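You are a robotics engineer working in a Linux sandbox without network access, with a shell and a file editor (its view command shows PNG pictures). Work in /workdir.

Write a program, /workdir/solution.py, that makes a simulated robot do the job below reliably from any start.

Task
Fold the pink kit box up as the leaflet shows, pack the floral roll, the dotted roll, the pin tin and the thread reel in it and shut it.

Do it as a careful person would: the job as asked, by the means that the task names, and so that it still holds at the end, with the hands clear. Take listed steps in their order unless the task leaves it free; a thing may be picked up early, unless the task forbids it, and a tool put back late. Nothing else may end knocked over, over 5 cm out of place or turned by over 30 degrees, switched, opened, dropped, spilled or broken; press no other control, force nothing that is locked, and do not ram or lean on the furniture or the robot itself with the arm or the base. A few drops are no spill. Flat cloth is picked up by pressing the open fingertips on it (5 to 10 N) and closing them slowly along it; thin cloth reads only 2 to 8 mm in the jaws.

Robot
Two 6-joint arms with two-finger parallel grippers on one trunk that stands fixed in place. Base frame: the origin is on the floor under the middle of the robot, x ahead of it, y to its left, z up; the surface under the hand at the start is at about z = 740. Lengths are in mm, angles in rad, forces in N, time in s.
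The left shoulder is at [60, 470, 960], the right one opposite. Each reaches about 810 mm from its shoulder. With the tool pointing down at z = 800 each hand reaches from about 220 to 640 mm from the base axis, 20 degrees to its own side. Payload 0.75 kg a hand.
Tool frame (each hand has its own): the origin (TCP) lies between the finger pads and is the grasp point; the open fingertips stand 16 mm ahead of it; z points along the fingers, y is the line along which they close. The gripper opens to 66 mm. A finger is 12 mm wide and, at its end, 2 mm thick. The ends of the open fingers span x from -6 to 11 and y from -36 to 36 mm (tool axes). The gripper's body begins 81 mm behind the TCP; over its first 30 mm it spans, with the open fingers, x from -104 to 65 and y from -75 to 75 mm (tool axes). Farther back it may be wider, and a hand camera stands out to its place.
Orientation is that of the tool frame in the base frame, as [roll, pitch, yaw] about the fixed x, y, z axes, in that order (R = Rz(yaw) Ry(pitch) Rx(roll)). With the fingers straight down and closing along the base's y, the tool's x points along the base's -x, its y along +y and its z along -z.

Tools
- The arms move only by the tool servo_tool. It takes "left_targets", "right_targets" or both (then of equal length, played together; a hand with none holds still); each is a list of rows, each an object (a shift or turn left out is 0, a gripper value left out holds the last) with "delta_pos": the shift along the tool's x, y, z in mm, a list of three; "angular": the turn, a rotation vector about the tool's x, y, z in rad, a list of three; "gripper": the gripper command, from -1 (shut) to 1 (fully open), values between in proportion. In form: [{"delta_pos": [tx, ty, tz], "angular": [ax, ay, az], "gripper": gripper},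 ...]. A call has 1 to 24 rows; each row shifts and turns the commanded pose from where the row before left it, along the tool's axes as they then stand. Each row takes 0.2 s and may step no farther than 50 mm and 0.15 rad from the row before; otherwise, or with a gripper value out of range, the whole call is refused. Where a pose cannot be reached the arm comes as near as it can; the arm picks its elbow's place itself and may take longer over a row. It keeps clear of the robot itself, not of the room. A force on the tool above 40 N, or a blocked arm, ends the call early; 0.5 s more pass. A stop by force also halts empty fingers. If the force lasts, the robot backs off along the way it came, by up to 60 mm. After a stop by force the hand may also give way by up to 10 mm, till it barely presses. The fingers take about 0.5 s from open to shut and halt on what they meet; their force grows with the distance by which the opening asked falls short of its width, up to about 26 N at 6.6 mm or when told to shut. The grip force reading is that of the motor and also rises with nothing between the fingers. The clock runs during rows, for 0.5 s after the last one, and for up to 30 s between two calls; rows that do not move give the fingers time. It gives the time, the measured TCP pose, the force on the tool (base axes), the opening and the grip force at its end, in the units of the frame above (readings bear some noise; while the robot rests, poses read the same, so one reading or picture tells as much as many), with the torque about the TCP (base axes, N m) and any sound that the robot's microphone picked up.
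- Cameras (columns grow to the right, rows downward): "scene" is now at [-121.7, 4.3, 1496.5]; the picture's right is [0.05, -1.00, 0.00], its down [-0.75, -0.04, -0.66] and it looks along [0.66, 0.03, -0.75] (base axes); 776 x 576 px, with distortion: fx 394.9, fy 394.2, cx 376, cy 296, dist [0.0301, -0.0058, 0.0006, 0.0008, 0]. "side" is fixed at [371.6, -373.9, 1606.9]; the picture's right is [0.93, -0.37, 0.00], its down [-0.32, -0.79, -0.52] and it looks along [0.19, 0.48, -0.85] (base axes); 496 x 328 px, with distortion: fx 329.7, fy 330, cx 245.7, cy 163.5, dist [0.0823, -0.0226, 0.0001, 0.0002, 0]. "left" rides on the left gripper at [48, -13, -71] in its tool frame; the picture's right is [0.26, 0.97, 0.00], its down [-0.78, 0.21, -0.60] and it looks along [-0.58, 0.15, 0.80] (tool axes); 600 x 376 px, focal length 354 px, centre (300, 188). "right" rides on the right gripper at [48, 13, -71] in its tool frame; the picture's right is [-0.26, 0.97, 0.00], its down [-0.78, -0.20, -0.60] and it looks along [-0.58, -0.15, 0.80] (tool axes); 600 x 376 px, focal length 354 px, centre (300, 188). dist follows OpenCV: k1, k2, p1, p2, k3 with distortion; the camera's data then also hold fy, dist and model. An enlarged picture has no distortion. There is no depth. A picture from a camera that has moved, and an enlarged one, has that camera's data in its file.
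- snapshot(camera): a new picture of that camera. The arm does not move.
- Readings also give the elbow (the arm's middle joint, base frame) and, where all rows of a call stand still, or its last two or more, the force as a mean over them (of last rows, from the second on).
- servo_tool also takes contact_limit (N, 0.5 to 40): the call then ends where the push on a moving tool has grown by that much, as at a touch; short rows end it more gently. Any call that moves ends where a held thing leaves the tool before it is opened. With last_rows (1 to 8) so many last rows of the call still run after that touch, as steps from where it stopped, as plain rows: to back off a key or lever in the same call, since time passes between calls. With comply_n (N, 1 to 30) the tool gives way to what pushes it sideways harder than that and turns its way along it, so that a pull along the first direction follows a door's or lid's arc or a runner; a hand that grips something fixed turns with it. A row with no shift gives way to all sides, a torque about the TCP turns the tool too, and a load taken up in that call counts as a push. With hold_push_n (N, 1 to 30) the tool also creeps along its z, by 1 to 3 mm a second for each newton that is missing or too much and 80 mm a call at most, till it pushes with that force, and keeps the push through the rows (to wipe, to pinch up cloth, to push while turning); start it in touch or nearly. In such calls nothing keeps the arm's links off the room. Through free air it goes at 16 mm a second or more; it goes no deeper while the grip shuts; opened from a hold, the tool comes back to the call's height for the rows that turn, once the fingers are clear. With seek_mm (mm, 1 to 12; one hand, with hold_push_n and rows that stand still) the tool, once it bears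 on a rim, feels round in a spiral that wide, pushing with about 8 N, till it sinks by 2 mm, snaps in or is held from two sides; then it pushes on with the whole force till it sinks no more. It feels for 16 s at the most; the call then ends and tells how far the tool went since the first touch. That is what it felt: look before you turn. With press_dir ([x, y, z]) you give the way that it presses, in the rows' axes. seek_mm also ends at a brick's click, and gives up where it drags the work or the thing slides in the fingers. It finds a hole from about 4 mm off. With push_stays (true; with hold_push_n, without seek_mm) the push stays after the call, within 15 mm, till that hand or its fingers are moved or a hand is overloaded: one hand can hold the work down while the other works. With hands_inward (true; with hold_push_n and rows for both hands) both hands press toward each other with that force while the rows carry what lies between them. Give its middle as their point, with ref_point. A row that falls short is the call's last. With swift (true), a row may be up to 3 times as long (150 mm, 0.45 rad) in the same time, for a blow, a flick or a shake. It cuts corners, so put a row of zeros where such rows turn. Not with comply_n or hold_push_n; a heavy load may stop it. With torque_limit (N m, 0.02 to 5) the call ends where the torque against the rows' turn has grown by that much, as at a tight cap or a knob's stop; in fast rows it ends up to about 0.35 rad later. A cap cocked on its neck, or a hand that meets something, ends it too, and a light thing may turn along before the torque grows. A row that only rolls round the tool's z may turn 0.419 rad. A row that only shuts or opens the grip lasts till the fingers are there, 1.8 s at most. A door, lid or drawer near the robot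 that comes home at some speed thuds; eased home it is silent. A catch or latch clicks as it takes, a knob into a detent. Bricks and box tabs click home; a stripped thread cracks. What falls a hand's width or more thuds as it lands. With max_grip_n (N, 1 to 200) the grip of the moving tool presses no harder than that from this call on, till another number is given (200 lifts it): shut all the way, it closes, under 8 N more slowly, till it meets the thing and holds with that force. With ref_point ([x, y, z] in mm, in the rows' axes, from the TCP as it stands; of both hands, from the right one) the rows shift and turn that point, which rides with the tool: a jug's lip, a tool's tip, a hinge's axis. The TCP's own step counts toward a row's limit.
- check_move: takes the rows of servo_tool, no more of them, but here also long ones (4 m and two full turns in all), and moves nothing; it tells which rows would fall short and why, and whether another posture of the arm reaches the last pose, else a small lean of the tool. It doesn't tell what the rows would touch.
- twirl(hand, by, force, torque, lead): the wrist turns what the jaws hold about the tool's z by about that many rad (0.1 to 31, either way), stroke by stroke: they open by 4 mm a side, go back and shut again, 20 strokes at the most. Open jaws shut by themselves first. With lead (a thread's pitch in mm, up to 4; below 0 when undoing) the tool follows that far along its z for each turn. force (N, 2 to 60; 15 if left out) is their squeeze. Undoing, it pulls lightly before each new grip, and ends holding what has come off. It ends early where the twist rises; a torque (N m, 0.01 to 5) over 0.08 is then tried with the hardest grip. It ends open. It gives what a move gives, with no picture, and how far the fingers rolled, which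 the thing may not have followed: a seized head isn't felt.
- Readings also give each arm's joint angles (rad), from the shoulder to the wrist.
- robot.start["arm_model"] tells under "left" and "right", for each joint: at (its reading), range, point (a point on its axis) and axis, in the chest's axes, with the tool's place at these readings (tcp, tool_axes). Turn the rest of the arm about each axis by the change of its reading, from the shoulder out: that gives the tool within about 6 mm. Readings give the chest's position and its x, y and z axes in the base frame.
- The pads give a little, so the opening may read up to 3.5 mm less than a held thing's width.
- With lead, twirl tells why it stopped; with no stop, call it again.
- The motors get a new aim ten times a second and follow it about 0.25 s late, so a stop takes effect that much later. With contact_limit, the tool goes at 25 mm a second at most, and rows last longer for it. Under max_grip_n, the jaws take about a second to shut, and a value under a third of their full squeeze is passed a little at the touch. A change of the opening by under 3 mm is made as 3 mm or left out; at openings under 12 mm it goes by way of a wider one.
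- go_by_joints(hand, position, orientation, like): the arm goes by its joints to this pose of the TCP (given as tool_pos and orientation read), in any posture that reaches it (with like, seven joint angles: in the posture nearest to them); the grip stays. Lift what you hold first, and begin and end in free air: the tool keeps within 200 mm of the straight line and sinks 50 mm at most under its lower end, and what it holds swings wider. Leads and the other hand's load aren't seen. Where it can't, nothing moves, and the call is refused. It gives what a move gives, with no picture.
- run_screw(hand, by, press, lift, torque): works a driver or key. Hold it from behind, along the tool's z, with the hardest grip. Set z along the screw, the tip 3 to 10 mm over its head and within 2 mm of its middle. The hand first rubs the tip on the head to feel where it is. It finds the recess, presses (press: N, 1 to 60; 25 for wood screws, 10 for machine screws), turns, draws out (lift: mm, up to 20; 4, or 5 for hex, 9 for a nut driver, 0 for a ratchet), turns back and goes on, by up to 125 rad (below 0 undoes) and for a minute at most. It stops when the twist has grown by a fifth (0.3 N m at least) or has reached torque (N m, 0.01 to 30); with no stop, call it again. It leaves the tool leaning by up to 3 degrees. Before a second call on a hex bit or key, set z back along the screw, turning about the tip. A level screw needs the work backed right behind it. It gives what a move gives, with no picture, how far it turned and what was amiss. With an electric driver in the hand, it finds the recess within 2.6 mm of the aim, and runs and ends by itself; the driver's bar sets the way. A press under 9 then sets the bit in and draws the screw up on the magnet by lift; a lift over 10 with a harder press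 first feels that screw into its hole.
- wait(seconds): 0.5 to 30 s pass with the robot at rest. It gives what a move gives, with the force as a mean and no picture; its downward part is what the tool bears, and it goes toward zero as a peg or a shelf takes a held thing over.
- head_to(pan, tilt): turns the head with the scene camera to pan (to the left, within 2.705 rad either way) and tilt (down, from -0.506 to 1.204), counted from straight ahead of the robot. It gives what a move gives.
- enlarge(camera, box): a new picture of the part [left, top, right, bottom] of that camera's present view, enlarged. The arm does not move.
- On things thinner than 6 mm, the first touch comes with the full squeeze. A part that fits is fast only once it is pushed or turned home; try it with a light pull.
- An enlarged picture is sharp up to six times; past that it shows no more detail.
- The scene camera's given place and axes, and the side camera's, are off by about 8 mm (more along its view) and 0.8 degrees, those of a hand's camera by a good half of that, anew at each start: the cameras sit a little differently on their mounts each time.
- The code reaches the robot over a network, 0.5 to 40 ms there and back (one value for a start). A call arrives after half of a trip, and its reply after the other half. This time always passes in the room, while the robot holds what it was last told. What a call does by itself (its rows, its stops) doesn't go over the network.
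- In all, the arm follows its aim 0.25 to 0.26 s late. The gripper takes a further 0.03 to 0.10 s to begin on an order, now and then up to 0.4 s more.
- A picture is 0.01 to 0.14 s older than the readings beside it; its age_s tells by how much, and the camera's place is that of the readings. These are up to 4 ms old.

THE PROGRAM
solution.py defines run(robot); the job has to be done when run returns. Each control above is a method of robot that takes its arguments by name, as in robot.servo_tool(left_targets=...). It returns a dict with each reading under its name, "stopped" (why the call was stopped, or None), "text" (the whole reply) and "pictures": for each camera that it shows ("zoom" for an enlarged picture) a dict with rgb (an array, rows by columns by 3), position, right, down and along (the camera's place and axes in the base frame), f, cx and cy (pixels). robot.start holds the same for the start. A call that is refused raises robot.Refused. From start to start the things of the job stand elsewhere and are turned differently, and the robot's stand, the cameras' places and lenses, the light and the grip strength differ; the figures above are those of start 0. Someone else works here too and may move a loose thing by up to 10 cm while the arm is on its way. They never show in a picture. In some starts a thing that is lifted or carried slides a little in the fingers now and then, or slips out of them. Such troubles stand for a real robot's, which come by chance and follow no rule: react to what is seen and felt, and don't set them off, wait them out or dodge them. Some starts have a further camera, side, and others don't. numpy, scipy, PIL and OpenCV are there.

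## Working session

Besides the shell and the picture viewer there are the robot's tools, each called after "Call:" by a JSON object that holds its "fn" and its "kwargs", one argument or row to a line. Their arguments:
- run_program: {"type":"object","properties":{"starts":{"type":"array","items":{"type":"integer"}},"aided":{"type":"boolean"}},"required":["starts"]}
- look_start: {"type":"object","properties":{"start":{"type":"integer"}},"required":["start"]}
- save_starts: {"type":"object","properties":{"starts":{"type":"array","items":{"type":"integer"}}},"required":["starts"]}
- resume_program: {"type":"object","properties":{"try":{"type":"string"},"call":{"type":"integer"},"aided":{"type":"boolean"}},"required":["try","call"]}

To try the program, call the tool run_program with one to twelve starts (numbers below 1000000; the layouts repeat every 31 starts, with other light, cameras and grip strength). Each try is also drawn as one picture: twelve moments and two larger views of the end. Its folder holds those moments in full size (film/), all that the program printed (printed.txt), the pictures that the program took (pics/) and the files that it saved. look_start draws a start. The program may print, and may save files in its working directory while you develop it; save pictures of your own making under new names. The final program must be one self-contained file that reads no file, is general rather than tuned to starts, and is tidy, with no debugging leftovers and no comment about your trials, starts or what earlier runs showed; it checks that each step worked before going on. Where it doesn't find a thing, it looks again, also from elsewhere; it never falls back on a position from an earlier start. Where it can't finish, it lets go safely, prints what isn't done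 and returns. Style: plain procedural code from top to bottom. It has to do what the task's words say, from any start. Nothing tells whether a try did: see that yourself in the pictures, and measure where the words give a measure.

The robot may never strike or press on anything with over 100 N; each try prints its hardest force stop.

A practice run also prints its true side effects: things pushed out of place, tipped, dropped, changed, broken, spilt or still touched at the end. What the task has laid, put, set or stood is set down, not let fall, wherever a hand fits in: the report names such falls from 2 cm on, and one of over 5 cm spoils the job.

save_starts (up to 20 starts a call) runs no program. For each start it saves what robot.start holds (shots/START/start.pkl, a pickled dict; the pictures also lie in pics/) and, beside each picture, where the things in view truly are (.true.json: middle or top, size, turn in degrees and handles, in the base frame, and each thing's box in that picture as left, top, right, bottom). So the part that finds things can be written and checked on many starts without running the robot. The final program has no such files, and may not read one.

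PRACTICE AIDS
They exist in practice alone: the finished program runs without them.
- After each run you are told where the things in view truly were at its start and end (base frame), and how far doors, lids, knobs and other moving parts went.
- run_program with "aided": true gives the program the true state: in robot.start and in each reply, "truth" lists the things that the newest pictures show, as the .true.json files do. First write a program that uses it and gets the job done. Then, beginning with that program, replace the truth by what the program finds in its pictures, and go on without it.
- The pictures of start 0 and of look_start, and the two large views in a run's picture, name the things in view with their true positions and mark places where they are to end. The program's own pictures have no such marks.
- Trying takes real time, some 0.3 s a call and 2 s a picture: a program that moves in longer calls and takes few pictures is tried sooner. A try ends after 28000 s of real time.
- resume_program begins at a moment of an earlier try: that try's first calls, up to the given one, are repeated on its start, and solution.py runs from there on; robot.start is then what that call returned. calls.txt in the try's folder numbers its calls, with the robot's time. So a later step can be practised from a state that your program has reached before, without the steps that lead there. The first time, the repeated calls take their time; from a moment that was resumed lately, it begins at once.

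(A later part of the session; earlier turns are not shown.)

```bash
cd /workdir/src; cat f_two.py g_lid.py y_run.py z_dbg.py
```

```text
# ---------------------------------------------------------------- the ears

def clamp_side(h, name, v, leans, force=18., flips=(1, -1)):
    """Hold a raised side by its faces and press it on the table."""
    cost, lean, flip = min((strain(h, [side_grip(name, v, r, lean, flip) for r in (20, 62)]) + k / 2, lean, flip)
                           for k, lean in enumerate(leans) for flip in flips)
    debug('clamp', name, 'cost %.1f' % cost, lean, flip)  #D
    p, R = side_grip(name, v, 20, lean, flip)[:2]
    grip_card(h, side_grip(name, v, 62, lean, flip), (p, R))
    play({h: [touch(p + R @ TIP, R, -f * UP) for f in np.linspace(0, force, 4)]}, 1)
    return lambda angle: side_grip(name, v, 20, lean, flip, angle)[:2]


def ear_path(name, R, angles):
    """The shut fingers lead an ear round its crease."""
    _, (u, v), (_, out), _ = PANELS[name]
    finger = np.array([[x * (5 + .34 * s), y * (2.55 + .42 * s), -s] for x in (1, -1) for y in (1, -1) for s in (0, 20)]) @ R.T
    path = []
    for a in angles:
        F, t = placed(name, {name: a})
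        path.append(touch(t + F @ [np.sign(u) * 126.5, v + out * 33, -CARD / 2 - np.max(finger @ F[:, 2])], R, 2 * F[:, 2]))
    return path


def sweep_ear(h, name, goal):
    """Lead an ear round to the angle goal, let the crease set, and come away."""
    start, az = S.ang[name] - 28, azimuth(spot(*PANELS[name][1]) - shoulder(h))
    def cost(R):
        path = ear_path(name, R, np.linspace(start, goal, 6))
        return strain(h, path + [raised(path[3], 70)]) + 3 * (1 + R[2, 2]) + max(0, 60 - gap(h, path)) / 10
    R = min((down(az + yaw, lean, az + sway) for yaw in (0, 30, -30, 60, -60, 90, -90)
             for lean, sway in ((0, 0), (10, 0), (20, 0), (30, 0), (20, 30 * -SIGN[h]), (30, 30 * -SIGN[h]))), key=cost)
    debug('ear', name, 'goal %.0f cost %.1f lean %.0f' % (goal, cost(R), deg(np.arccos(-R[2, 2]))))  #D
    travel(h, ear_path(name, R, [start])[0], width=0, still=1)
    trim(h)
    play({h: ear_path(name, R, ramp(start, goal, 9))}, 1)
    call('wait', seconds=10)
    peek(name)  #D
    path = ear_path(name, R, ramp(goal, goal * S.keep - 14, 10))
    above = raised(path[-1], 60)
    play({h: path + line(path[-1], above, 20) + line(above, (above[0] + along(0, 50 * SIGN[h], 25), R))})


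def fold_ear(name, least, best):
    """One hand holds the side, the other turns its ear in."""
    h, side = 'left' if 'back' in name else 'right', PANELS[name][0]
    clamp_side(other(h), side, *((-55, (42, 48)) if h == 'left' else (15, (-25, -32))))
    for _ in range(3):
        if S.ang[name] < least:
            goal = min(best / S.keep, 166)
            sweep_ear(h, name, goal - 4)
            look({name: (max(0, S.ang[name] - 10), 125)})
            if S.ang[name] > 66:
                S.keep = np.clip(S.ang[name] / goal, .5, .85)
    lift_off(other(h), 70, 36)


def fold_ears():
    calibrate('right', 4)
    for name, best in (('left back ear', 89), ('right back ear', 91), ('right front ear', 89), ('left front ear', 89)):
        for _ in range(4):
            if S.ang[name] < 81 and not attempt(fold_ear, name, 81, best):
                park()
                look({name: (0, 125), PANELS[name][0]: (55, 110)})
                bring_to_station()
        if S.ang[name] < 74:
            raise Unfinished('the %s would not stay in' % name)
        if name.endswith('right back ear'):
            park('right')


# ---------------------------------------------------------------- the front

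FRONT = ('front wall', 'wall top', 'inner wall')


def straddle(v, z, lean, w, finger, force=(0, 0), width=None, sway=15):
    """The right hand with its jaws along v, w apart. One finger (+1 inner, -1 outer) has its tip at v, z."""
    yaw = deg(S.box[2])
    R = rotv(along(rad(lean), 0)) @ down(yaw, sway, yaw)
    return touch(spot(12, v, z), R, along(0, *force), width, TIP + [0, finger * w / 2, 0])


def hold_base():
    """The left hand presses the box's floor on the table."""
    az = deg(S.box[2]) - 100
    R, at = down(az + 45, 40, az), spot(0, 48, CARD + 3.2)
    travel('left', touch(at + 8 * UP, R), 120, 0, 1)
    trim('left')
    play({'left': [touch(at + 3 * UP, R)] + [touch(at, R, -f * UP) for f in np.linspace(0, 21, 5)]}, 1)


def scoop_front():
    """The right hand's outer finger goes under the front's lifted edge and scoops it up till the front wall stands."""
    hold_base()
    way = [(-184, 2.5, 38, 0), (-165, 2.5, 38, 1), (-157, 18, 38, 1), (-142, 36, 36, 1), (-118, 44, 32, 3), (-95, 44, 28, 5), (-81, 41, 25, 5)]
    travel('right', straddle(-184, 11, 38, 65, -1, sway=0), width=66, still=1)
    trim('right')
    play({'right': [straddle(v, z, lean, 65, -1, (f, 0), sway=0) for v, z, lean, f in through(way, [6, 5, 5])]}, 1)
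    call('wait', seconds=6)
    peek('front wall')  #D
    back = [(-80, 41, 25), (-120, 50, 30), (-175, 72, 35), (-195, 80, 35)]
    play({'right': [straddle(v, z, lean, 65, -1, sway=0) for v, z, lean in through(back, [9, 9, 5])]})
    lift_off('left', 100)


def roll_step(wall, roll, lean, radius, squeeze):
    """The inner fingertip on the inner wall, which is rolled over by an angle; the outer finger backs the front wall."""
    top = min(88, max(roll / 2, roll - 15))
    angles = dict(zip(FRONT, (wall, top, roll - top)))
    F, t = placed('inner wall', angles, np.zeros(3))
    tip, normal = (t + F @ [0, -128.4 - radius, -CARD / 2])[1:], F[1:, 2]
    F, t = placed('front wall', angles, np.zeros(3))
    corner, face = (t + F @ [0, -123, -CARD / 2])[1:], F[1:, 2]
    out, up = -heading(lean)[:2], heading(lean + 90)[:2]
    tip = tip + out * 2.5 * (normal @ out < 0)
    w = min(50, max((corner - tip) @ face / (out @ face), (corner - tip) @ (out - .11 * up))) if roll > 60 else 50
    force = normal * np.interp(roll, [15, 30], [50, 170]) / max(radius, 12)
    return straddle(tip[0], tip[1] - TABLE, lean, w, 1, (max(force[0], 0), force[1]), w - squeeze)


def roll_front():
    """The left hand holds a side upright. The right rolls the inner wall over and in, and pinches it home."""
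    h, (wall, top, inner) = 'right', (S.ang[name] for name in FRONT)
    grip = clamp_side('left', 'right side', 20, (-28,), 21, (1,))
    play({'left': [touch(p + R @ TIP, R, along(-3, 0, -21)) for p, R in map(grip, ramp(S.ang['right side'], 94, 4))]}, 1)
    roll = top + inner
    over = [(wall - 12, roll, 35, 30, 0), (89, max(20, roll), 35, 30, 0)]
    over += [x for x in ((89, 45, 35, 26, 0), (89, 75, 32, 14, 0)) if x[1] > roll] + [(89, 108, 25, 10, 0)]
    around = [over[-1], (89, 112, 15, 32, 0), (89, 135, -2, 36, 3), (89, 150, -3, 37, 3)]
    over, around = ([roll_step(*x) for x in through(way, [5, 8, 5, 5])] for way in (over, around))
    before = over[0][0] + along(0, -22, 0), over[0][1]
    travel(h, before, width=50)
    play({h: line(before, over[0], 12)}, 1, max_grip_n=200)
    trim(h)
    play({h: over}, 3)
    note(h, 'over')  #D
    play({h: around}, 1)
    note(h, 'around')  #D
    play({h: [straddle(-78.5, 10, lean, 26, -1, (2, -3)) for lean in (-5, -7)]}, 2)
    play({h: [straddle(-78.5, 10, -7, w, -1, (2, 0), w - 8) for w in (22, 18, 15, 8)]}, 2)
    note(h, 'pinched')  #D
    play({h: [straddle(-78.5, 10, 0, 10, -1, (2, -4))]}, 4, max_grip_n=6)
    play({h: [straddle(-78.5, 10, 0, 10, -1, width=24)]}, 3, max_grip_n=200)
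    note(h, 'eased')  #D
    play({h: [straddle(-73, z, lean, 0, 1, width=50) for z, lean in ((12, 0), (12, 0), (25, 0), (45, 5), (70, 10), (100, 10))]})
    lift_off('left', 90, 36)


def look_at_front(ranges, hands=('right',)):
    look(dict(zip(FRONT, ranges)), hands)
    return [S.ang[name] for name in FRONT]


def fold_front():
    """Lift the front's edge, scoop the front wall up, and roll the inner wall in till its tabs click."""
    bring_to_station()
    shunned = []
    for _ in range(16):
        wall, top, inner = (S.ang[name] for name in FRONT)
        if wall > 82 and top + inner > 168:
            return park()
        if wall > 30:
            checkpoint('raised%d' % _)  #D
            S.clicks = 0
            S.ang.update(zip(FRONT, (90, 85, 95) if attempt(roll_front) and S.clicks else (60, 50, 40)))
            S.bent |= set(SIDES)
            look_at_front([(30, 100), (0, 110), (0, 110)])
        elif 51 * np.sin(rad(wall + top)) + 45 * np.sin(rad(wall)) + 44 * np.sin(rad(inner)) > 3.5:
            attempt(scoop_front)
            look_at_front([(0, 90), (0, 40), (0, 30)])
        else:
            park('left')
            attempt(stroke, 'right', 'wall top', 32, 8, shunned)
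            S.bent |= set(FRONT)
            look({'wall top': (0, 24)}, ['right'])
        bring_to_station(24)
    raise Unfinished('the front wall would not lock')


def fold_wings():
    """The wings must stand in past upright. The flap stays half open, so that it will press on the front wall."""
    bring_to_station()
    for name in ('left lid wing', 'right lid wing'):
        raise_panel(name, 92, 100)
    raise_panel('lid flap', 44, 54)
    park()


# ---------------------------------------------------------------- the lid

def flap_grip(grip, wall, lid, r=20, width=None):
    """The jaws across the lid's flap, r from its crease."""
    u, lean, flip = grip
    F, t = placed('lid flap', {'back wall': wall, 'lid': lid})
    z, y = F @ [np.sin(rad(lean)), -np.cos(rad(lean)), 0], flip * F[:, 2]
    return touch(t + F @ [u, 264.7 + r, 0], np.stack([np.cross(y, z), y, z], 1), width=width)


def lid_push(wall, lid, r, force, lean):
    """The open left hand's rear fingertip on the outside of the lid, r from its crease."""
    F, t = placed('lid', {'back wall': wall, 'lid': lid})
    yaw, tip = deg(S.box[2]), TIP + [0, 32.5 + 2.5 * (wall + lid + lean > 180), 0]
    return touch(t + F @ [15, 121.4 + r, -CARD / 2], down(yaw, lean, yaw - 90), force * F[:, 2], 65, tip)


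def corner_grip(lid, r=52, lean=None, w=None, force=3.):
    """The left hand's front fingertip on the lid, r from its crease, and its rear one behind the back wall."""
    F, t = placed('lid', {'back wall': 90, 'lid': lid}, np.zeros(3))
    _, v, z = t + F @ [0, 121.4 + r, -CARD / 2] - TABLE * UP
    if lean is None:
        lean, w = azimuth((78 - v, z - 36)), np.hypot(78 - v, z - 36)
    yaw = deg(S.box[2])
    return touch(spot(15, v, z), down(yaw, lean, yaw - 90), force * along(*F[:, 2]), w, TIP - [0, w / 2 + 1, 0])


def front_finger(v, z, lean=58, force=(0, 0)):
    """The right hand in front of the box, its shut fingers pointing at it; their upper edge ends at v, z."""
    yaw = deg(S.box[2])
    return touch(spot(-15, v, z), down(yaw, lean, yaw + 90), along(0, *force), 0, TIP + [0, 2.5, 0])


def hold_front():
    travel('right', front_finger(-58, 60), 130, 0, 1)
    trim('right')
    play({'right': [front_finger(-58, 54)] + [front_finger(-58, 51, force=(0, -f)) for f in (0, 7, 14, 21)]}, 1)


def lift_lid():
    """Lift the lid by its flap, so that it stays high enough for a finger to get under it."""
    h, way = 'left', through([(S.ang['back wall'], S.ang['lid']), (S.ang['back wall'] + 10, 6), (58, 12)], [4, 4])
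    grips = [(u, lean, flip) for u in (-20, 0, 20, -40) for lean in (0, 15, 30) for flip in (1, -1)]
    grip = min(grips, key=lambda g: strain(h, [flap_grip(g, *x) for x in way[::4]]) + g[1] / 20 + abs(g[0]) / 100)
    grip_card(h, flap_grip(grip, *way[0], 55), flap_grip(grip, *way[0]))
    play({h: [flap_grip(grip, *x) for x in way]}, 1)
    call('wait', seconds=4)
    rest = 58 * S.keep - 6, 2
    play({h: [flap_grip(grip, *x) for x in through([way[-1], rest], [6, 6])]})
    play({h: [flap_grip(grip, *rest, r, 40) for r in (20, 20, 20, 35, 55, 75)]})


def swing_lid():
    """Push the lid over from behind, then take its corner with the back wall between the fingers, half shut."""
    h, wall, lid = 'left', S.ang['back wall'], S.ang['lid']
    if wall + lid < 60:
        way = [(wall - 6, lid, 185, 0), (wall - 6, lid, 125, 0), (wall + 10, lid, 125, 2), (75, 12, 125, 2), (90, 20, 125, 2)]
    else:
        way = [(wall - 18, lid, 185, 0), (wall - 12, lid, 125, 0), (90, min(lid, 45), 125, 2)]
    way += [(90, 45, 120, 2), (90, 46, 56, 3)]
    path = [lid_push(*x, 52) for x in through(way, [5, 5, 15])] + [lid_push(*way[-1], lean) for lean in (48, 44)]
    corner = [corner_grip(*x) for x in through([(46, 118, 38, 65), (52, 80, 30, 65), (60, 52, 23, 65), (60, 52, 36, 65)], [4, 8, 5, 15])]
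    travel(h, path[0], 160 if wall + lid < 60 else 290, 65, 1)
    trim(h)
    play({h: path}, 1)
    peek('lid')  #D
    play({h: corner + [corner_grip(60)]}, 1)


def tuck_flap():
    """The right hand comes over the flap and draws it in behind the front wall; the left presses the lid home."""
    h, lag = 'right', np.clip(S.ang['back wall'] + S.ang['lid'] - 150, -8, 10)
    leave = [front_finger(-58, 51, force=(0, -10)), front_finger(-58, 51), front_finger(-75, 58), front_finger(-100, 62)]
    play({h: leave + [front_finger(*x) for x in ((-114, 80, 50), (-112, 110, 40), (-92, 118, 32), (-81, 112, 28))]}, 1)
    trim(h)
    play({'left': [corner_grip(68 - lag)]}, 1)
    peek('lid flap')  #D
    for v, z, force in ((-81, 88, (.5, -1)), (-72, 72, (3, -1)), (-64, 60, (4, -1)), (-63, 53, (5, 0))):
        goal = front_finger(v, z, 28, force)
        play({h: line(aimed(h), goal, 4, goal[2])}, 1)
        note(h, 'draw')  #D
    for lid, force in ((74, 6), (78, 10)):
        play({'left': [corner_grip(lid - lag, force=force)]}, 2)
        note(h, 'lower')  #D
    play({h: [front_finger(v, z, 28, (f, 0)) for v, z, f in ((-63, 53, 2), (-68, 54, 0), (-82, 60, 0), (-110, 75, 0), (-140, 110, 0))]})
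    press_lid()


def press_lid():
    for lid, force in ((82, 10), (86, 10), (90, 14), (90, 19)):
        play({'left': [corner_grip(lid, force=force)]}, 2)
    note('left', 'pressed')  #D
    call('wait', seconds=12)
    play({'left': [corner_grip(90, 52, 10, 65, force) for force in (12, 6, 0)]}, 1)
    lift_off('left', 190)


def close_lid():
    hold_front()
    for _ in range(3):
        if S.ang['back wall'] + S.ang['lid'] < 14:
            lift_lid()
            look({'back wall': (0, 50)}, ['left'])
    checkpoint('lifted')  #D
    swing_lid()
    S.ang.update({'back wall': 90, 'lid': 62})
    look({'lid': (40, 85)})
    checkpoint('half')  #D
    tuck_flap()
    S.ang.update({'back wall': 88, 'lid': 93, 'lid flap': 85})


def shut_lid():
    S.bent |= {'back wall', 'lid', 'lid flap'}
    for _ in range(4):
        attempt(close_lid)
        park(height=260)
        call('wait', seconds=5)
        look({'lid': (0, 104), 'back wall': (0, 100)}, ['right'])
        if S.ang['back wall'] > 80 and S.ang['back wall'] + S.ang['lid'] > 174:
            return
    raise Unfinished('the lid would not stay shut')


# ---------------------------------------------------------------- the job

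def begin(robot):
    S.robot, S.r, S.clicks, S.carrying = robot, robot.start, 0, False
    S.cal, S.knowledge = np.zeros(30), np.diag(DOUBT ** -2.)
    S.box, S.ang, S.bent = np.array([400., 250., 0.]), dict.fromkeys(NAMES, 0.), set()
    S.keep = .6         # the share of a fold that the card keeps when it is let go
    S.leaflet, S.things = (np.inf, 0., 0.), {}
    S.cmd, S.aim, S.way, S.wrench, S.trim, S.seat = {}, {}, {}, {}, {}, {}
    for h in HANDS:
        (p, R), picture = pose(h), robot.start['pictures'][h]
        S.seat[h] = R.T @ (picture['position'] - p), R.T @ axes_of(picture)
    take_over()


STEPS = [(survey, 'finding the box'), (fold_sides, 'raising the sides'), (fold_ears, 'turning the ears in'),
         (fold_front, 'folding the front wall'), (fold_wings, "folding the lid's wings and flap"),
         (pack, 'packing the things'), (shut_lid, 'shutting the lid')]


def run(robot):
    begin(robot)
    for k, (work, _) in enumerate(STEPS):
        try:
            work()
            checkpoint(work.__name__)  #D
        except (Unfinished, Stopped) as why:
            back_off()
            print('Gave up, as %s. Not done: %s.' % (why, ', '.join(text for _, text in STEPS[k:])))
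            return
    print('The box is folded, packed and shut.')


import pickle, time, sys
np.set_printoptions(precision=1, suppress=True, linewidth=180)
G = SimpleNamespace(calls=0, truth={}, looks=0, t0=time.time(), dry=False)
def debug(*a):
    with open('log.txt', 'a') as f: print(*a, file=f)
def listen(name, r):
    G.calls += 1
    if r.get('truth') and r.get('pictures'):
        if name == 'enlarge': G.truth = {}
        G.truth.update({t['name'].replace('pink kit box ', ''): t for t in r['truth']})
    if r.get('heard'): debug('  HEARD', r['heard'])
def audit(paths): pass
def short(k): return k.replace('left ', 'L').replace('right ', 'R').replace('front ear', 'fe').replace('back ear', 'be').replace('lid wing', 'wg').replace('inner wall', 'inner').replace('front wall', 'front').replace('back wall', 'back').replace('wall top', 'top').replace('lid flap', 'flap')
def compare(moved):
    T = G.truth; b = T.get('pink kit box')
    s = 'c%d t%.0f box %.0f %.0f %.1f' % (G.calls, S.r.get('clock', 0), *S.box[:2], deg(S.box[2]))
    if b: s += ' (%+.0f %+.0f %+.0f)' % (*(S.box[:2] - b['centre'][:2]), deg(wrap(S.box[2] - rad(b['yaw']))))
    for k in NAMES:
        t = T.get(k, {}).get('now'); bad = bool(t is not None and abs(t - S.ang[k]) > 3)
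        if k in moved or bad: s += ' %s=%.0f' % (short(k), S.ang[k]) + ('' if t is None else '(%.0f%s)' % (t, '!' * bad))
    debug('  ' + s)
def state(): return {k: v for k, v in vars(S).items() if k not in ('robot', 'r', 'scene')}
def slim(v):
    return SimpleNamespace(**{k: (x.astype('f2') if k in ('red', 'blue', 'light', 'flush', 'pink') else x) for k, x in vars(v).items()})
def record(views, moved, reaches):
    G.looks += 1
    if RECORD: pickle.dump(dict(S=state(), views=[slim(v) for v in views], moved=moved, reaches=reaches, truth=G.truth), open('look%03d_%d.pkl' % (G.looks, G.calls), 'wb'))
def keep(name, view): pickle.dump(dict(S=state(), view=slim(view), truth=G.truth), open('%s_%d.pkl' % (name, G.calls), 'wb'))
def checkpoint(name):
    d = state(); d['scene'] = SimpleNamespace(**{k: x for k, x in vars(S.scene).items() if np.size(x) < 1000}); d['calls'] = G.calls; d['clock'] = S.r.get('clock', 0)
    pickle.dump(d, open('ck_%s.pkl' % name, 'wb'))
    debug('== %s done: call %d, clock %.0f, real %.0f |' % (name, G.calls, S.r.get('clock', 0), time.time() - G.t0), ' '.join('%s=%.0f' % (short(k), a) for k, a in S.ang.items() if abs(a) > 1))
BLOBS = []
def restore(robot):
    import base64, zlib
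    ds = [pickle.loads(zlib.decompress(base64.b64decode(b))) for b in BLOBS]
    d = min(ds, key=lambda d: abs(d['clock'] - robot.start.get('clock', d['clock'])))
    G.calls = d.pop('calls'); vars(S).update(d); S.robot = robot; S.r = robot.start
    if 'left_tool_pos' not in S.r: call('wait', seconds=.5)
RECORD = 1
PEEK = 1
def true_thing(name, x):
    t = G.truth.get(name)
    return '(%+.0f %+.0f %+.0f z%.0f tilt %s)' % (*(x[:2] - t['centre'][:2]), (x[2] - t['yaw']) % 180 - 90, t['centre'][2], t['tilt']) if t else ''
def boxed(p): return (p - spot(0, 0)) @ rz(S.box[2])
def show(h, tag, side, foot, az):
    p, R = pose(h); out = heading(az); t = deg(np.arcsin(R[:, 2] @ out)); I = footing(h, side, az, t) - foot; f = -np.array(S.r[h + '_force'])
    debug('   %s | t%.1f w%.1f g%.0f l%.0f z%.0f I(%.1f %.1f) foot %.1f' % (tag, t, opening(h), S.r[h + '_gripper_force'], -f @ out, -f[2], I @ out, I[2], foot[2] - 743))
def peek(name):
    if not PEEK or not S.robot.start.get('truth'): return
    F, t = placed(name); c = t + F[:, :2] @ PANELS[name][1]
    px = project(S.scene, c); a = 95 * S.scene.focal[0] / norm(c - S.scene.p)
    call('enlarge', camera='scene', box=[int(max(0, px[0] - 1.35 * a)), int(max(0, px[1] - a)), int(px[0] + 1.35 * a), int(px[1] + a)])
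    debug('     peek c%d' % G.calls, ' '.join('%s=%.0f' % (short(k), t['now']) for k, t in sorted(G.truth.items()) if abs(t.get('now', 0)) > .9))
def note(h, tag):
    p, R = pose(h); debug('   %s w%.1f g%.0f F' % (tag, opening(h), S.r[h + '_gripper_force']), np.array(S.r[h + '_force']), 'off', p - aimed(h)[0], 'tip', boxed(p + R @ TIP))
    peek('wall top' if S.ang['lid flap'] < 20 else 'lid flap')
def guarded(f):
    def g(robot):
        import traceback
        try: f(robot)
        except Exception: debug(traceback.format_exc()[-900:]); print('CRASH')
    return g
```

```bash
cd /workdir/src; cat c_see.py
```

```text
# ---------------------------------------------------------------- pictures

def axes_of(picture):
    u, _, v = np.linalg.svd(np.stack([picture['right'], picture['down'], picture['along']], 1))
    return u @ v


def view_of(picture, camera):
    """A picture with its colours measured against the table's grey, and the arms as they stood."""
    rgb = cv2.GaussianBlur(picture['rgb'].astype('f4'), (0, 0), .8) + 4
    red, blue = np.log(rgb[..., 0] / rgb[..., 1]), np.log(rgb[..., 2] / rgb[..., 1])
    grey = (abs(red - .02) < .15) & (abs(blue + .15) < .2) & (rgb[..., 1] > 65)
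    tint = (np.median(red[grey]), np.median(blue[grey])) if grey.mean() > .03 else (.01, -.15)
    red, blue = red - tint[0], blue - tint[1]
    return SimpleNamespace(
        camera=camera, q=joints(camera) if camera in HANDS else None, p=np.array(picture['position'], float), R=axes_of(picture),
        focal=np.array([picture['f'], picture.get('fy') or picture['f']]), centre=np.array([picture['cx'], picture['cy']]),
        size=np.array(red.shape[::-1]), red=red, blue=blue, light=rgb.max(2), flush=rgb[..., 0] - np.exp(tint[0]) * rgb[..., 1],
        pink=np.clip((red - .12) / .16, 0, 1).astype('f4') * (red < .85) * (blue > -.24),
        arms=np.vstack([balls(h, joints(h) + offset(h), opening(h), h == camera) for h in HANDS]))


def eye(view, cal=None):
    """Where a picture was really taken from."""
    x = (S.cal if cal is None else cal)[FIRST[view.camera]:]
    if view.camera == 'scene':
        return view.p + view.R @ x[:3], view.R @ rotv(x[3:6])
    (p, R), (seat, axes) = fk(view.camera, view.q + x[:6]), S.seat[view.camera]
    return p + R @ (seat + axes @ x[6:9]), R @ axes @ rotv(x[9:12])


def project(view, points, at=None):
    p, R = at or eye(view)
    seen = (points - p) @ R
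    return seen[..., :2] / np.maximum(seen[..., 2:], 1) * view.focal + view.centre


def rays_of(view, pixels, at=None):
    return np.c_[(pixels - view.centre) / view.focal, np.ones(len(pixels))] @ (at or eye(view))[1].T


def sample(image, pixels):
    return ndi.map_coordinates(image, [pixels[..., 1], pixels[..., 0]], order=1, mode='nearest')


def in_frame(view, pixels):
    return ((pixels > 5) & (pixels < view.size - 6)).all(-1)


def hidden(p, points, arms):
    """Which points the arms or their plate hide from an eye at p."""
    length = norm(points - p)
    ahead = (points - p) / length[:, None] @ (arms[:, :3] - p).T
    covered = (ahead > 0) & (ahead < length[:, None]) & (norm(arms[:, :3] - p) ** 2 - ahead ** 2 < (arms[:, 3] + 2) ** 2)
    share = (p[2] - PLATE_Z) / (p[2] - points[:, 2])
    return covered.any(1) | (share > 0) & (p[0] + share * (points[:, 0] - p[0]) < PLATE_X + 8)


def hand_view(h):
    return view_of(call('snapshot', camera=h)['pictures'][h], h)


def scene_view(points, margin=25):
    """An enlarged picture of the scene camera that takes in the points."""
    pixels, spare = project(S.scene, points), margin * S.scene.focal[0] / 850
    low, high = np.maximum(pixels.min(0) - spare, 0), np.minimum(pixels.max(0) + spare, S.scene.size - 1)
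    return view_of(call('enlarge', camera='scene', box=[int(x) for x in (*low, *high)])['pictures']['zoom'], 'scene')


GRID = np.stack(np.meshgrid(np.arange(0, 1000, 3.), np.arange(-750, 950, 3.), [TABLE], indexing='ij'), -1)[:, :, 0]


def overview():
    return scene_view(np.array([[x, y, TABLE] for x in (220, 880) for y in (-570, 740)]), 0)


def from_above(view, *images):
    """Where on the table's grid a picture shows something, and images of it laid on that grid."""
    pixels = project(view, GRID)
    shown = in_frame(view, pixels)
    shown[shown] = ~hidden(eye(view)[0], GRID[shown], view.arms)
    return [shown] + [sample(image, pixels) for image in images]


def largest(mask):
    labels, count = ndi.label(mask)
    return labels == 1 + np.argmax(np.bincount(labels.ravel())[1:]) if count else mask


def find_room(view):
    """The table's near and right edges, and the foot of the leaflet."""
    shown, red, blue, pink = from_above(view, view.red, view.blue, view.pink)
    x, y = GRID[..., 0], GRID[..., 1]
    grey = shown & (abs(red) < .12) & (abs(blue) < .12)
    table = ndi.binary_fill_holes(largest(ndi.binary_opening(grey | shown & (pink > .5) & (x < 680), iterations=2)))
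    if table.sum() < 30000:
        raise Unfinished('the table could not be seen')
    S.near = np.median(np.where(table, x, 1e4).min(0)[abs(y[0] - 100) < 300])
    S.right = np.percentile(np.where(table, y, 1e4).min(1)[abs(x[:, 0] - 480) < 130], 25)
    warm = ndi.binary_opening(shown & (red - blue > .15) & (x < 895) & (abs(y - S.right - 590) < 550), iterations=2)
    paper = ndi.binary_propagation(warm & (x > 885), mask=warm)
    if paper.sum() > 300:
        foot = paper & (x < x[paper].min() + 80)
        S.leaflet = x[paper].min() - 5, y[foot].min() - 15, y[foot].max() + 15


# ---------------------------------------------------------------- measuring the box

def locate_box(view, yaws):
    """Search the whole table for the box's outline, as it is folded now."""
    shown, pink = from_above(view, view.pink)
    evidence = np.pad(np.where(shown, 2 * pink - 1, 0).astype('f4'), 110)
    p, best = eye(view)[0], (-np.inf, None)
    for yaw in yaws:
        shape = np.zeros((221, 221), 'f4')
        for corners in outlines(box=np.r_[S.box[:2], yaw]):
            flat = p[:2] + (corners[:, :2] - p[:2]) * (p[2] - TABLE) / (p[2] - corners[:, 2:])
            cv2.fillPoly(shape, [np.round((flat - S.box[:2]) / 3 + 110)[:, ::-1].astype('i4')], 1)
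        match = cv2.matchTemplate(evidence, 2 * shape - .5 * ndi.grey_dilation(shape, 9), cv2.TM_CCORR)
        best = max(best, (match.max(), (*GRID.reshape(-1, 3)[match.argmax(), :2], yaw)))
    S.box = np.array(best[1])


def match_rim(view, at, frames, reach, usable):
    """Rim points at which pink should end in a picture; for those where it does within reach, the pixel and its normal."""
    points, out, face = rim_now(frames)
    pixels = project(view, points, at)
    tangent = project(view, points + np.cross(face, out), at) - pixels
    normal = tangent[:, ::-1] * [1, -1] / (norm(tangent)[:, None] + 1e-9)
    normal *= np.sign(np.sum(normal * (project(view, points + out, at) - pixels), 1))[:, None]
    due = np.flatnonzero(usable & in_frame(view, pixels) & (np.sum((at[0] - points) * face, 1) > .1 * norm(at[0] - points)))
    due = due[~hidden(at[0], points[due], view.arms)]
    apart = max(1.5, round(reach / 6))
    panel, inner = cast(at[0], rays_of(view, pixels[due] - apart * normal[due], at), frames)
    outer = cast(at[0], rays_of(view, pixels[due] + (apart + .5) * normal[due], at), frames)[1]
    due = due[(panel == RIM.panel[due]) & inner & ~outer]
    steps = np.arange(-reach - 1, reach + 1.1, .5)
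    across = lambda shift: pixels[due, None] + normal[due, None] * (steps + shift)[:, None]
    flush = cv2.GaussianBlur(view.flush, (0, 0), apart / 2) if apart > 2 else view.flush
    before = sample(flush, across(-apart))
    drop = before - sample(flush, across(apart))
    edge = (drop > np.maximum(5, .4 * before)) & (sample(view.pink, across(-apart - 1)) > .5) & in_frame(view, across(0))
    edge = edge[:, 1:-1] & (drop[:, 1:-1] >= np.maximum(drop[:, :-2], drop[:, 2:]))
    shift = steps[1:-1][np.argmin(np.where(edge, abs(steps[1:-1]), np.inf), 1)]
    found = edge.any(1)
    return len(due), due[found], (pixels[due] + normal[due] * shift[:, None])[found], normal[due[found]]


def rim_misfit(view, at, frames, index, pixels, normal):
    """How far rim points lie off their edges in a picture, and how that changes with the camera, the box and its creases."""
    points = rim_now(frames)[0][index]
    arm = points - at[0]
    seen = arm @ at[1]
    pull = normal * view.focal / seen[:, 2:]
    pull = np.c_[pull, -np.sum(pull * seen[:, :2], 1) / seen[:, 2]] @ at[1].T
    creases = []
    for (R, t), (_, pivot, out, _), carried in zip(frames, PANELS.values(), CARRIES):
        swing = np.cross(R @ [out[1], -out[0], 0], points - t - R[:, :2] @ pivot)
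        creases.append(rad(1) * carried[RIM.panel[index]] * np.sum(pull * swing, 1))
    by_box = np.c_[pull[:, :2], np.cross(points - frames[0][1], pull)[:, 2], np.transpose(creases)]
    return np.sum((project(view, points, at) - pixels) * normal, 1), np.c_[-pull, np.cross(pull, arm)], by_box


def camera_slopes(view):
    """How a camera's place and turn change with the calibration."""
    p, R = eye(view)
    nudged = [eye(view, S.cal + nudge) for nudge in np.diag(DOUBT / 1000)]
    return np.array([np.r_[p1 - p, logv(R1 @ R.T)] for p1, R1 in nudged]).T / (DOUBT / 1000)


def adopt(x):
    S.cal, S.box, S.ang = x[:30].copy(), x[30:33].copy(), dict(zip(NAMES, x[33:]))


def fit_box(views, reaches, unsure=()):
    """Fit the calibration, the box's place and its creases to the edges in some pictures.

    Gives for each picture the share of due edges that agree, and what is then known of the calibration."""
    start = np.r_[S.cal, S.box, [S.ang[name] for name in NAMES], np.zeros(6 * len(views))]
    slack = [6 if name in S.bent else .2 for name in NAMES]
    wobble = [([.3] * 3 + [.0004] * 3 if view.camera == 'scene' else [.5] * 3 + [.0015] * 3) for view in views]
    prior = block_diag(S.knowledge, np.diag(np.r_[30, 30, .2, slack, np.ravel(wobble)] ** -2.))
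    usable = ~CARRIES[[NAMES.index(name) for name in unsure]].any(0)[RIM.panel]
    x, own = start.copy(), [slice(33 + len(NAMES) + 6 * k, 39 + len(NAMES) + 6 * k) for k in range(len(views))]
    for reach in reaches:
        slopes, matches = [camera_slopes(view) for view in views], {}
        for _ in range(4):
            frames, weights, pull, shares = [placed(name) for name in NAMES], prior.copy(), prior @ (x - start), []
            for k, view in enumerate(views):
                p, R = eye(view)
                at = p + x[own[k]][:3], rotv(x[own[k]][3:]) @ R
                if k not in matches:
                    matches[k] = match_rim(view, at, frames, reach, usable)
                due, index, pixels, normal = matches[k]
                misfit, by_camera, by_box = rim_misfit(view, at, frames, index, pixels, normal)
                J = np.zeros((len(index), len(x)))
                J[:, :30], J[:, 30:own[0].start], J[:, own[k]] = by_camera @ slopes[k], by_box, by_camera
                scale = max(1, reach / 4)
                weight = np.where(RIM.cut[index], .3, .08) / (scale ** 2 + misfit ** 2)
                weights += J.T @ (J * weight[:, None])
                pull += J.T @ (weight * misfit)
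                shares.append(np.sum(abs(misfit) < 1.8) / max(due, 25))
            x -= np.linalg.solve(weights, pull)
            adopt(x)
    return shares, np.linalg.inv(np.linalg.inv(weights)[:30, :30])


def search_crease(views, name, low, high):
    """The angle of a crease, out of a range, at which the box looks most like the pictures."""
    angles = np.arange(low, high + 1, 2.)
    moving = CARRIES[NAMES.index(name)][RIM.panel]
    swept = np.vstack([rim_now([placed(x, {name: a}) for x in NAMES])[0][moving] for a in angles[::4]])
    chance = np.random.default_rng(0)
    points = chance.choice(swept, 3000) + chance.normal(0, 3, (3000, 3))
    score = np.zeros(len(angles))
    for view in views:
        p, pixels = eye(view)[0], project(view, points)
        pixels = pixels[in_frame(view, pixels) & ~hidden(p, points, view.arms)]
        evidence, rays = 2 * sample(view.pink, pixels) - 1, rays_of(view, pixels)
        score += [evidence @ cast(p, rays, [placed(x, {name: a}) for x in NAMES])[1] for a in angles]
    return angles[np.argmax(score - .05 * abs(angles - S.ang[name]))]


def read_box(views, moved, reaches):
    """Update what is known of the box from pictures, of which the first must agree well; others may be left out."""
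    before = np.r_[S.cal, S.box, [S.ang[name] for name in NAMES]]
    if moved:
        fit_box(views[:1], (20, 10, 4), moved)
        S.cal = before[:30].copy()
        for name in list(moved) * min(2, len(moved)):
            S.ang[name] = search_crease(views, name, *moved[name])
    shares, knowledge = fit_box(views, reaches)
    debug('   shares', np.round(shares, 2) * 100)  #D
    if min(shares) > .45:
        S.knowledge = knowledge
        return True
    adopt(before)
    worst = int(np.argmin(shares))
    return worst > 0 and read_box(views[:worst] + views[worst + 1:], moved, reaches)


def look(moved=None, hands=(), reaches=(12, 6, 3)):
    """Measure the box anew. moved gives the creases that may have changed much, each with its range."""
    moved = moved or {}
    S.bent |= set(moved)
    for failures in range(3):
        corners = [x for name in moved for a in moved[name] for x in outlines({name: a})] + outlines()
        views = [scene_view(np.vstack(corners))] + [hand_view(h) for h in hands]
        record(views, moved, reaches)  #D
        if read_box(views, moved, reaches):
            compare(moved)  #D
            return views
        debug('LOOK FAILED', failures)  #D
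        if failures:
            back_off()
            park()
        locate_box(overview(), S.box[2] + rad(np.arange(-48, 49, 4)))
        moved = {**{name: (max(0, S.ang[name] - 40), S.ang[name] + 40) for name in NAMES if name in S.bent and failures}, **moved}
    raise Unfinished('the box could not be made out')


# ---------------------------------------------------------------- calibration

def fit_fingers(h, views):
    """Tie a hand's camera to its fingertips, whose outline is what stays dark in all its pictures."""
    light = np.max([view.light for view in views], 0)
    level = (np.median(light[:200, 150:450]) + np.median(light[300:, np.r_[:60, -60:0]])) / 2
    dark = ndi.binary_fill_holes(largest(np.pad(light < level, ((0, 1), (1, 1)), constant_values=True)))[:-1, 1:-1]
    distance = ndi.distance_transform_edt(~dark) - ndi.distance_transform_edt(dark) + np.where(dark, .5, -.5)
    back, across = np.linspace(2, 20, 6)[:, None], np.linspace(.15, .85, 5)[:, None]
    finger = np.vstack([[7.3, 35.55, 16] + back * [.25, .29, -1], [-2.35, 33, 16] + across * [9.65, 0, 0],
                        [-2.35, 33, 16] + back * [-.26, .05, -1]])
    outline, (seat, axes), i = np.vstack([finger, finger * [1, -1, 1]]), S.seat[h], FIRST[h] + 6
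    root = np.linalg.cholesky(S.knowledge).T
    def misfit(y):
        x = S.cal + y * DOUBT
        pixels = project(views[0], outline, (seat + axes @ x[i:i + 3], axes @ rotv(x[i + 3:i + 6])))
        return np.r_[sample(distance, pixels) / 1.5, root @ (y * DOUBT)]
    best = least_squares(misfit, np.zeros(30), loss='soft_l1', f_scale=2)
    debug('   fingers', h, np.abs(best.fun[:len(outline)]).mean())  #D
    if np.abs(best.fun[:len(outline)]).mean() < 1:
        J = best.jac[:len(outline)] / DOUBT
        S.cal, S.knowledge = S.cal + best.x * DOUBT, S.knowledge + J.T @ J


def viewpoints(h, target, count):
    """Poses from which a hand's camera has a good look at a point: turned as differently as can be, in the order of their roll."""
    (seat, axes), chance, found = S.seat[h], np.random.default_rng(count), []
    for _ in range(2500):
        R, distance = down(chance.uniform(-180, 180), chance.uniform(0, 45), chance.uniform(0, 360)), chance.uniform(190, 480)
        sight = R @ (axes[:, 2] - .17 * axes[:, 1])
        p = target + np.r_[chance.uniform(-40, 40, 2), 0] - sight * distance - R @ seat
        if p[2] > TABLE + 105 and sight[2] < -.45 and strain(h, [(p, R)]) < 2.3:
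            found.append((distance - 250 * sight[2] ** 2, p, R, ik(h, p, R)[3:]))
    found, chosen = [x for x in sorted(found, key=lambda x: x[0])[:70] if gap(h, [x[1:3]]) > 60], []
    while found and len(chosen) < count:
        chosen.append(max(found, key=lambda x: min([norm((x[3] - y[3]) * [1.5, 1.5, 1]) for y in chosen] or [0])))
    return [x[1:3] for x in sorted(chosen, key=lambda x: x[3][2])]


def calibrate(h, count, first=False):
    """Look at the box from several sides, to learn how an arm and the cameras really stand."""
    views, target = [], spot(0, 50)
    if first:
        target = min((spot(0, v) for v in (-60, 50, 170)), key=lambda at: abs(norm(at - shoulder(h)) - 480))
    for goal in viewpoints(h, target, count):
        if attempt(travel, h, goal, 110, 66, 2):
            views += look(hands=[h], reaches=(64, 32, 16, 8, 3) if first and len(views) < 3 else (20, 8, 3))[1:]
    if first and len(views) > 2:
        fit_fingers(h, views)
    park(h)


def survey():
    """Find the table, the leaflet and the flat blank, and calibrate on the blank."""
    call('head_to', pan=0., tilt=.95)
    play({h: route(h, (np.array([290., 520. * SIGN[h], 960.]), down(0)), 180, 66) for h in HANDS})
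    S.scene = view_of(call('snapshot', camera='scene')['pictures']['scene'], 'scene')
    view = overview()
    keep('overview', view)  #D
    find_room(view)
    locate_box(view, rad(np.arange(-180, 180, 4)))
    look(reaches=(24, 12, 6, 3))
    calibrate('left', 6, True)
    calibrate('right', 4, True)
    find_room(view)
    debug('room', S.near, S.right, S.leaflet)  #D
```

```bash
cd /workdir/src; cat d_things.py; cat mk.py ../lg.sh; ls ../runs | tail -8
```

```text
# ---------------------------------------------------------------- the things

# Width, length, height, and the place in the box. A thing's place is its x, y and the azimuth of its length.
THINGS = {'floral roll': (36, 100, 28, (57, 4)), 'dotted roll': (36, 100, 28, (-57, 4)),
          'pin tin': (40, 58, 20, (0, -15)), 'thread reel': (32, 32, 34, (0, 42))}
LEANS = [(lean, sway) for lean in range(0, 46, 5) for sway in (0, 7, -7, 13, -13)]


def solid(name, place, levels=(.02, .2, .5, .8, .98), scale=1.):
    """Points round a thing, at some shares of its height."""
    width, length, height, _ = THINGS[name]
    ring = np.array([heading(az)[:2] for az in range(0, 360, 15)])
    ring, points = np.sign(ring) * abs(ring) ** (1 if width == length else .3) * scale, []
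    for level in levels:
        rounding = 13 * ('roll' in name) * (1 - np.sqrt(1 - (2 * level - 1) ** 2))
        outline = ring * (np.array([length, width]) / 2 - rounding) @ rz(rad(place[2]))[:2, :2].T + place[:2]
        points.append(np.c_[outline, np.full(len(ring), TABLE + height * level)])
    return np.vstack(points)


def thing_colours(name, view):
    """The pixels with the colour that only this thing has, and those that may belong to it besides."""
    red, blue = view.red, view.blue
    own, also = {
        'floral roll': lambda: ((blue - red > .3) & (blue > .15), (blue - red > .14) | (abs(red - .14) < .07) & (abs(blue + .2) < .1)),
        'dotted roll': lambda: ((blue < -.62) & (red > .08) & (red < .42), (red > .08) & (blue < -.25) & (blue < -1.7 * red)),
        'pin tin': lambda: ((red < -.22) & (blue < .05), (red < -.12) & (blue < .05)),
        'thread reel': lambda: (red > .85, (red > .6) | (red > .2) & (blue < -.25) & (blue > -2 * red))}[name]()
    return ndi.binary_opening(own & (view.light > 30)), own | also


def find_in(view, name):
    """A thing's place from a picture, or None: where its colour is densest, its outline is fitted to the colours."""
    width, length, height, _ = THINGS[name]
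    p, level, (own, likely) = eye(view)[0], TABLE + height / 2, thing_colours(name, view)
    flatten = lambda rays: p[:2] + rays[:, :2] * (level - p[2]) / np.minimum(rays[:, 2:], -1e-3)
    points = flatten(rays_of(view, np.argwhere(own)[:, ::-1]))
    points = points[(points[:, 0] > S.near - 60) & (points[:, 0] < 720) & (abs(points[:, 1] - S.right - 590) < 590)]
    points = points[::len(points) // 400 + 1]
    if len(points) < 12:
        return None
    middle = points[np.argmax((norm(points[:, None] - points) < length / 2).sum(1))]
    grid = np.r_[middle, level] + np.mgrid[-120:121, -120:121, :1][..., 0].transpose(1, 2, 0)
    pixels = project(view, grid)
    evidence = ndi.gaussian_filter((1.5 * sample(likely.astype('f4'), pixels) - .5) * in_frame(view, pixels), 2).astype('f4')
    def fit(az):
        shape = np.zeros((141, 141), 'f4')
        outline = (flatten(solid(name, np.r_[middle, az]) - p) - middle + 70)[:, ::-1]
        cv2.fillPoly(shape, [cv2.convexHull(np.round(outline * 8).astype('i4'))], 1, shift=3)
        match = cv2.matchTemplate(evidence, shape / shape.sum(), cv2.TM_CCORR)
        return match.max(), *(middle + np.unravel_index(match.argmax(), match.shape) - 50), az
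    rough = max(map(fit, range(0, 180, 6)))[3]
    score, *place = max(map(fit, range(rough - 5, rough + 6)))
    debug('   found', name, np.array(place), 'score %.2f' % score, true_thing(name, np.array(place)))  #D
    return np.array(place) if score > .2 else None


def find_things(names):
    """Find things with the scene camera; look for those that it misses with the hands' cameras."""
    view = overview()
    keep('things', view)  #D
    places = {name: find_in(view, name) for name in names}
    missing = lambda: [name for name in names if places[name] is None]
    if missing():
        park()
        view = overview()
        places.update({name: find_in(view, name) for name in missing()})
    lookouts = [('right', S.things[name][:2]) for name in missing() if name in S.things]
    for h, (x, y) in lookouts + [('left', S.box[:2]), ('right', (300, -150)), ('right', (480, -200)), ('left', (300, 200))]:
        if not missing():
            break
        for goal in viewpoints(h, np.array([x, y, TABLE]), 2):
            if missing() and attempt(travel, h, goal, 110, 66, 2):
                view = hand_view(h)
                places.update({name: find_in(view, name) for name in missing()})
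        park(h)
    if missing():
        raise Unfinished('the %s could not be found' % missing()[0])
    S.things.update(places)


def grasp(place, az, lean, rise=0.):
    """The jaws across a thing that lies along the azimuth az. lean is how far the fingers point that way, and to its left."""
    return touch(np.r_[place[:2], TABLE + 11 + rise], rotv(rad(lean[1]) * heading(az)) @ down(az, lean[0], az))


def drawn_back(goal, distance=55):
    return goal[0] - distance * goal[1][:, 2], goal[1]


def obstacles(name):
    """Points on the tops of the other things and on the standing parts of the box."""
    rim = rim_now([placed(x) for x in NAMES])[0]
    tops = [solid(x, S.things[x], [.6, .98], scale) for x in S.things if x != name for scale in (1, .5)]
    return np.vstack(tops + [rim[rim[:, 2] > TABLE + 8]])


def intrusion(goal, width, points):
    """How deep points reach into the hand, or into 3 mm round it."""
    x, y, z = ((points - goal[0]) @ goal[1] - TIP).T
    y, back = abs(y), -z
    finger = np.min([5 + .34 * back - abs(x), y - width / 2 + 3, width / 2 + 2.5 + .42 * back - y, back], 0)
    rail, camera = np.min([back - 88, 18 - abs(x), 76 - y], 0), np.min([back - 87 + np.minimum(x, 0) * .3, 62 - x, x + 105, 24 - y], 0)
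    return max(0, np.max([finger, rail, camera]) + 3)


def picks(h, name, place, points, leans=LEANS):
    """The best way to take a thing for each lean: cost and azimuth."""
    width, length = THINGS[name][:2]
    ways = {}
    for lean in leans:
        for az in (place[2], place[2] + 180) if width < length else () if lean[1] else range(0, 360, 30):
            goal = grasp(place, az, lean)
            cost = strain(h, [goal, drawn_back(goal), raised(goal, 60)]) + lean[0] / 25 + abs(lean[1]) / 2.5
            if cost < IMPOSSIBLE:
                cost += min(6, intrusion(goal, width + 20, points) / 2) + 4 * (intrusion(goal, 150, points) > 8)
                ways[lean] = min(ways.get(lean, (np.inf, 0)), (min(cost, IMPOSSIBLE - 1), az))
    return ways


def in_the_way(name, place, margin=0):
    """Whether a thing lies where the box and the hands need the table."""
    u, v, _ = (solid(name, place, [.5]) - [S.station[0], S.station[1], 0]).T
    return bool(np.any((v > -188 - margin) | (abs(u) < 50 + margin) & (v > -250 - margin)))


def plan_aside(name):
    """The best move of a thing to a free place out of the way, or failing that, to one that the right hand can reach."""
    place, points, plans = S.things[name], obstacles(name), []
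    others = np.vstack([solid(x, S.things[x], [.5], scale) for x in S.things if x != name for scale in (1, .5)])
    spots = []
    for goal in np.mgrid[270:600:20, -420:60:20, 0:91:90].reshape(3, -1).T.astype(float):
        ring = solid(name, goal, [.5])
        if ring[:, 0].min() < S.near + 12 or ring[:, 1].min() < S.right + 15 or ring[:, 0].max() > S.leaflet[0] - 40:
            continue
        room = norm(ring[::2, None] - others).min()
        on_box = panel_at(((solid(name, goal, [.5], 1.3) - spot(0, 0)) @ rz(S.box[2]))[:, :2]).any()
        if room > 14 and not on_box:
            cost = max(0, 35 - room) / 8 + norm(goal[:2] - place[:2]) / 200 + (goal[2] == 0) + max(0, goal[0] - 500) / 100
            spots.append((cost + 8 * in_the_way(name, goal, 12), goal))
    spots.sort(key=lambda x: x[0])
    for h in ('right', 'left'):
        for lean, (cost, az) in sorted(picks(h, name, place, points).items(), key=lambda x: x[1])[:3]:
            for extra, goal in spots if h == 'left' else [x for x in spots if not in_the_way(name, x[1], 12)]:
                goal = goal * [1, 1, -SIGN[h]]
                put = grasp(goal, goal[2], lean)
                awkward = strain(h, [put, raised(put, 60)])
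                if awkward < IMPOSSIBLE and strain('right', [grasp(goal, abs(goal[2]), (30, 0))]) < IMPOSSIBLE:
                    plans.append((cost + extra + awkward + intrusion(put, 50, points) + 2 * (h == 'left'), h, az, lean, goal, 0))
                    break
        if plans:
            break
    return min(plans, key=lambda x: x[0], default=None)


def plan_into_box(name):
    """The best move of a thing straight to its place in the box."""
    goal, points, plans = np.r_[spot(*THINGS[name][3])[:2], deg(S.box[2]) + 90], obstacles(name), []
    for lean, (cost, az) in picks('right', name, S.things[name], points, [(lean, 0) for lean in range(10, 41, 5)]).items():
        put = grasp(goal, goal[2], lean, CARD)
        awkward = strain('right', [put, raised(put, 70)])
        if awkward < IMPOSSIBLE:
            plans.append((cost + awkward + intrusion(put, THINGS[name][0] + 8, points) / 2, 'right', az, lean, goal, CARD))
    return min(plans, key=lambda x: x[0], default=None)


def take(h, name, az, lean):
    """Check from close by that a thing is still where it was seen, and grip it."""
    place, width = S.things[name], THINGS[name][0]
    goal, body = grasp(place, az, lean), solid(name, place)
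    lookouts = [(goal[0] + shift, goal[1]) for shift in ([0, 0, 100], [45, 0, 100], [0, -60, 100], [0, 60, 100], [0, -110, 130], [0, 110, 130])]
    covered = lambda x: hidden(eye(S.scene)[0], body, balls(h, ik(h, *x), 60)).mean() + (strain(h, [x]) >= IMPOSSIBLE)
    travel(h, min(lookouts, key=covered), width=min(64, width + 22))
    now = find_in(scene_view(body, 70), name)
    if now is None:
        now = find_in(hand_view(h), name)
    turn = 0 if now is None or name == 'thread reel' else (now[2] - place[2] + 90) % 180 - 90
    if now is None or norm(now[:2] - place[:2]) > 15 or abs(turn) > 15:
        raise Stopped('the %s has moved' % name)
    goal = grasp(now, az + turn, lean)
    play({h: line(aimed(h), drawn_back(goal)) + line(drawn_back(goal), goal, 16)}, 1)
    if pose(h)[0][2] - goal[0][2] > 9:
        raise Stopped('something is under the fingers')
    trim(h)
    jaws(h, 0, 6, max_grip_n=13)
    debug('   grip %.1f' % opening(h))  #D
    if abs(opening(h) - width + 1) > 6:
        raise Stopped('the %s is not between the fingers' % name)


def shift(name, plan):
    """Take a thing, carry it low, and set it down."""
    _, h, az, lean, goal, floor = plan
    debug('shift', name, h, 'cost %.1f az %.0f lean %s to' % (plan[0], az, lean), goal)  #D
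    park(other(h))
    take(h, name, az, lean)
    width, put = opening(h), grasp(goal, goal[2], lean, floor)
    walled = floor or any(panel_at(((np.linspace(aimed(h)[0], put[0], 12) - spot(0, 0)) @ rz(S.box[2]))[:, :2]))
    S.carrying = True
    for _ in range(3):
        try:
            travel(h, raised(put, 12), put[0][2] - TABLE + (64 if walled else 48), still=1)
            trim(h)
            go(h, put, 5, 1)
            break
        except Stopped:
            if opening(h) < width - 8:
                raise
    S.carrying = False
    S.things[name] = goal
    debug('   let go at %.1f' % opening(h), pose(h)[0] - aimed(h)[0])  #D
    jaws(h, width + 9, 3, max_grip_n=200)
    go(h, raised(put, 75), 15)


def clear_station():
    """Move the things out of the way of the box and the hands."""
    for _ in range(16):
        find_things(list(THINGS))
        names = [name for name in THINGS if in_the_way(name, S.things[name])]
        if not names:
            return park()
        plans = [(plan, name) for name in names for plan in [plan_aside(name)] if plan]
        if not plans:
            break
        plan, name = min(plans, key=lambda x: x[0][0])
        attempt(shift, name, plan)
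        park(plan[1])
    raise Unfinished('the things could not be moved out of the way')


def packed(name, tolerance):
    """Whether a thing lies inside the box, about at its place."""
    place = S.things[name]
    u, v, _ = ((solid(name, place, [.5]) - spot(0, 0)) @ rz(S.box[2])).T
    return abs(u).max() < 104 and v.min() > -72 and v.max() < 78 and norm(place[:2] - spot(*THINGS[name][3])[:2]) < tolerance


def pack():
    """Put the things in the box, one by one, and see that each has arrived."""
    look()
    for name in THINGS:
        for tries in range(8):
            find_things([name])
            if packed(name, 15 if tries < 4 else 200):
                break
            plan = plan_into_box(name) or plan_aside(name)
            if plan:
                attempt(shift, name, plan)
                park(plan[1])
                look()
        else:
            raise Unfinished('the %s could not be put in the box' % name)


"""mk.py [extra.py] [ck.pkl] [final]  -> ../solution.py"""
import sys,glob,base64,zlib,ast,re
final='final' in sys.argv
files=sorted(glob.glob('/workdir/src/[a-y]_*.py'))+([] if final else ['/workdir/src/z_dbg.py'])+[a for a in sys.argv[1:] if a.endswith('.py')]
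src=''.join(open(f).read() for f in files)
if final: src=''.join(l for l in src.splitlines(True) if not l.rstrip().endswith('#D')).rstrip()+'\n'
if not final: src+='run=guarded(run)\n'
for a in sys.argv[1:]:
    if a.endswith('.pkl'): src+='BLOBS.append(%r)\n'%base64.b64encode(zlib.compress(open(a,'rb').read()))
    if '=' in a: src+=a+'\n'
ast.parse(src); open('/workdir/src/built.py' if 'lib' in sys.argv else '/workdir/solution.py','w').write(src)
#!/bin/sh
# lg.sh RUN START FROM_PATTERN [N]
grep -v -e shares -e ' lift |' /workdir/runs/$1_start$2/log.txt | sed -n "/$3/,\$p" | head -${4:-60} | cut -c1-170
059_start0
059_start17
059_start23
059_start28
060_start0
060_start17
060_start23
060_start28
```

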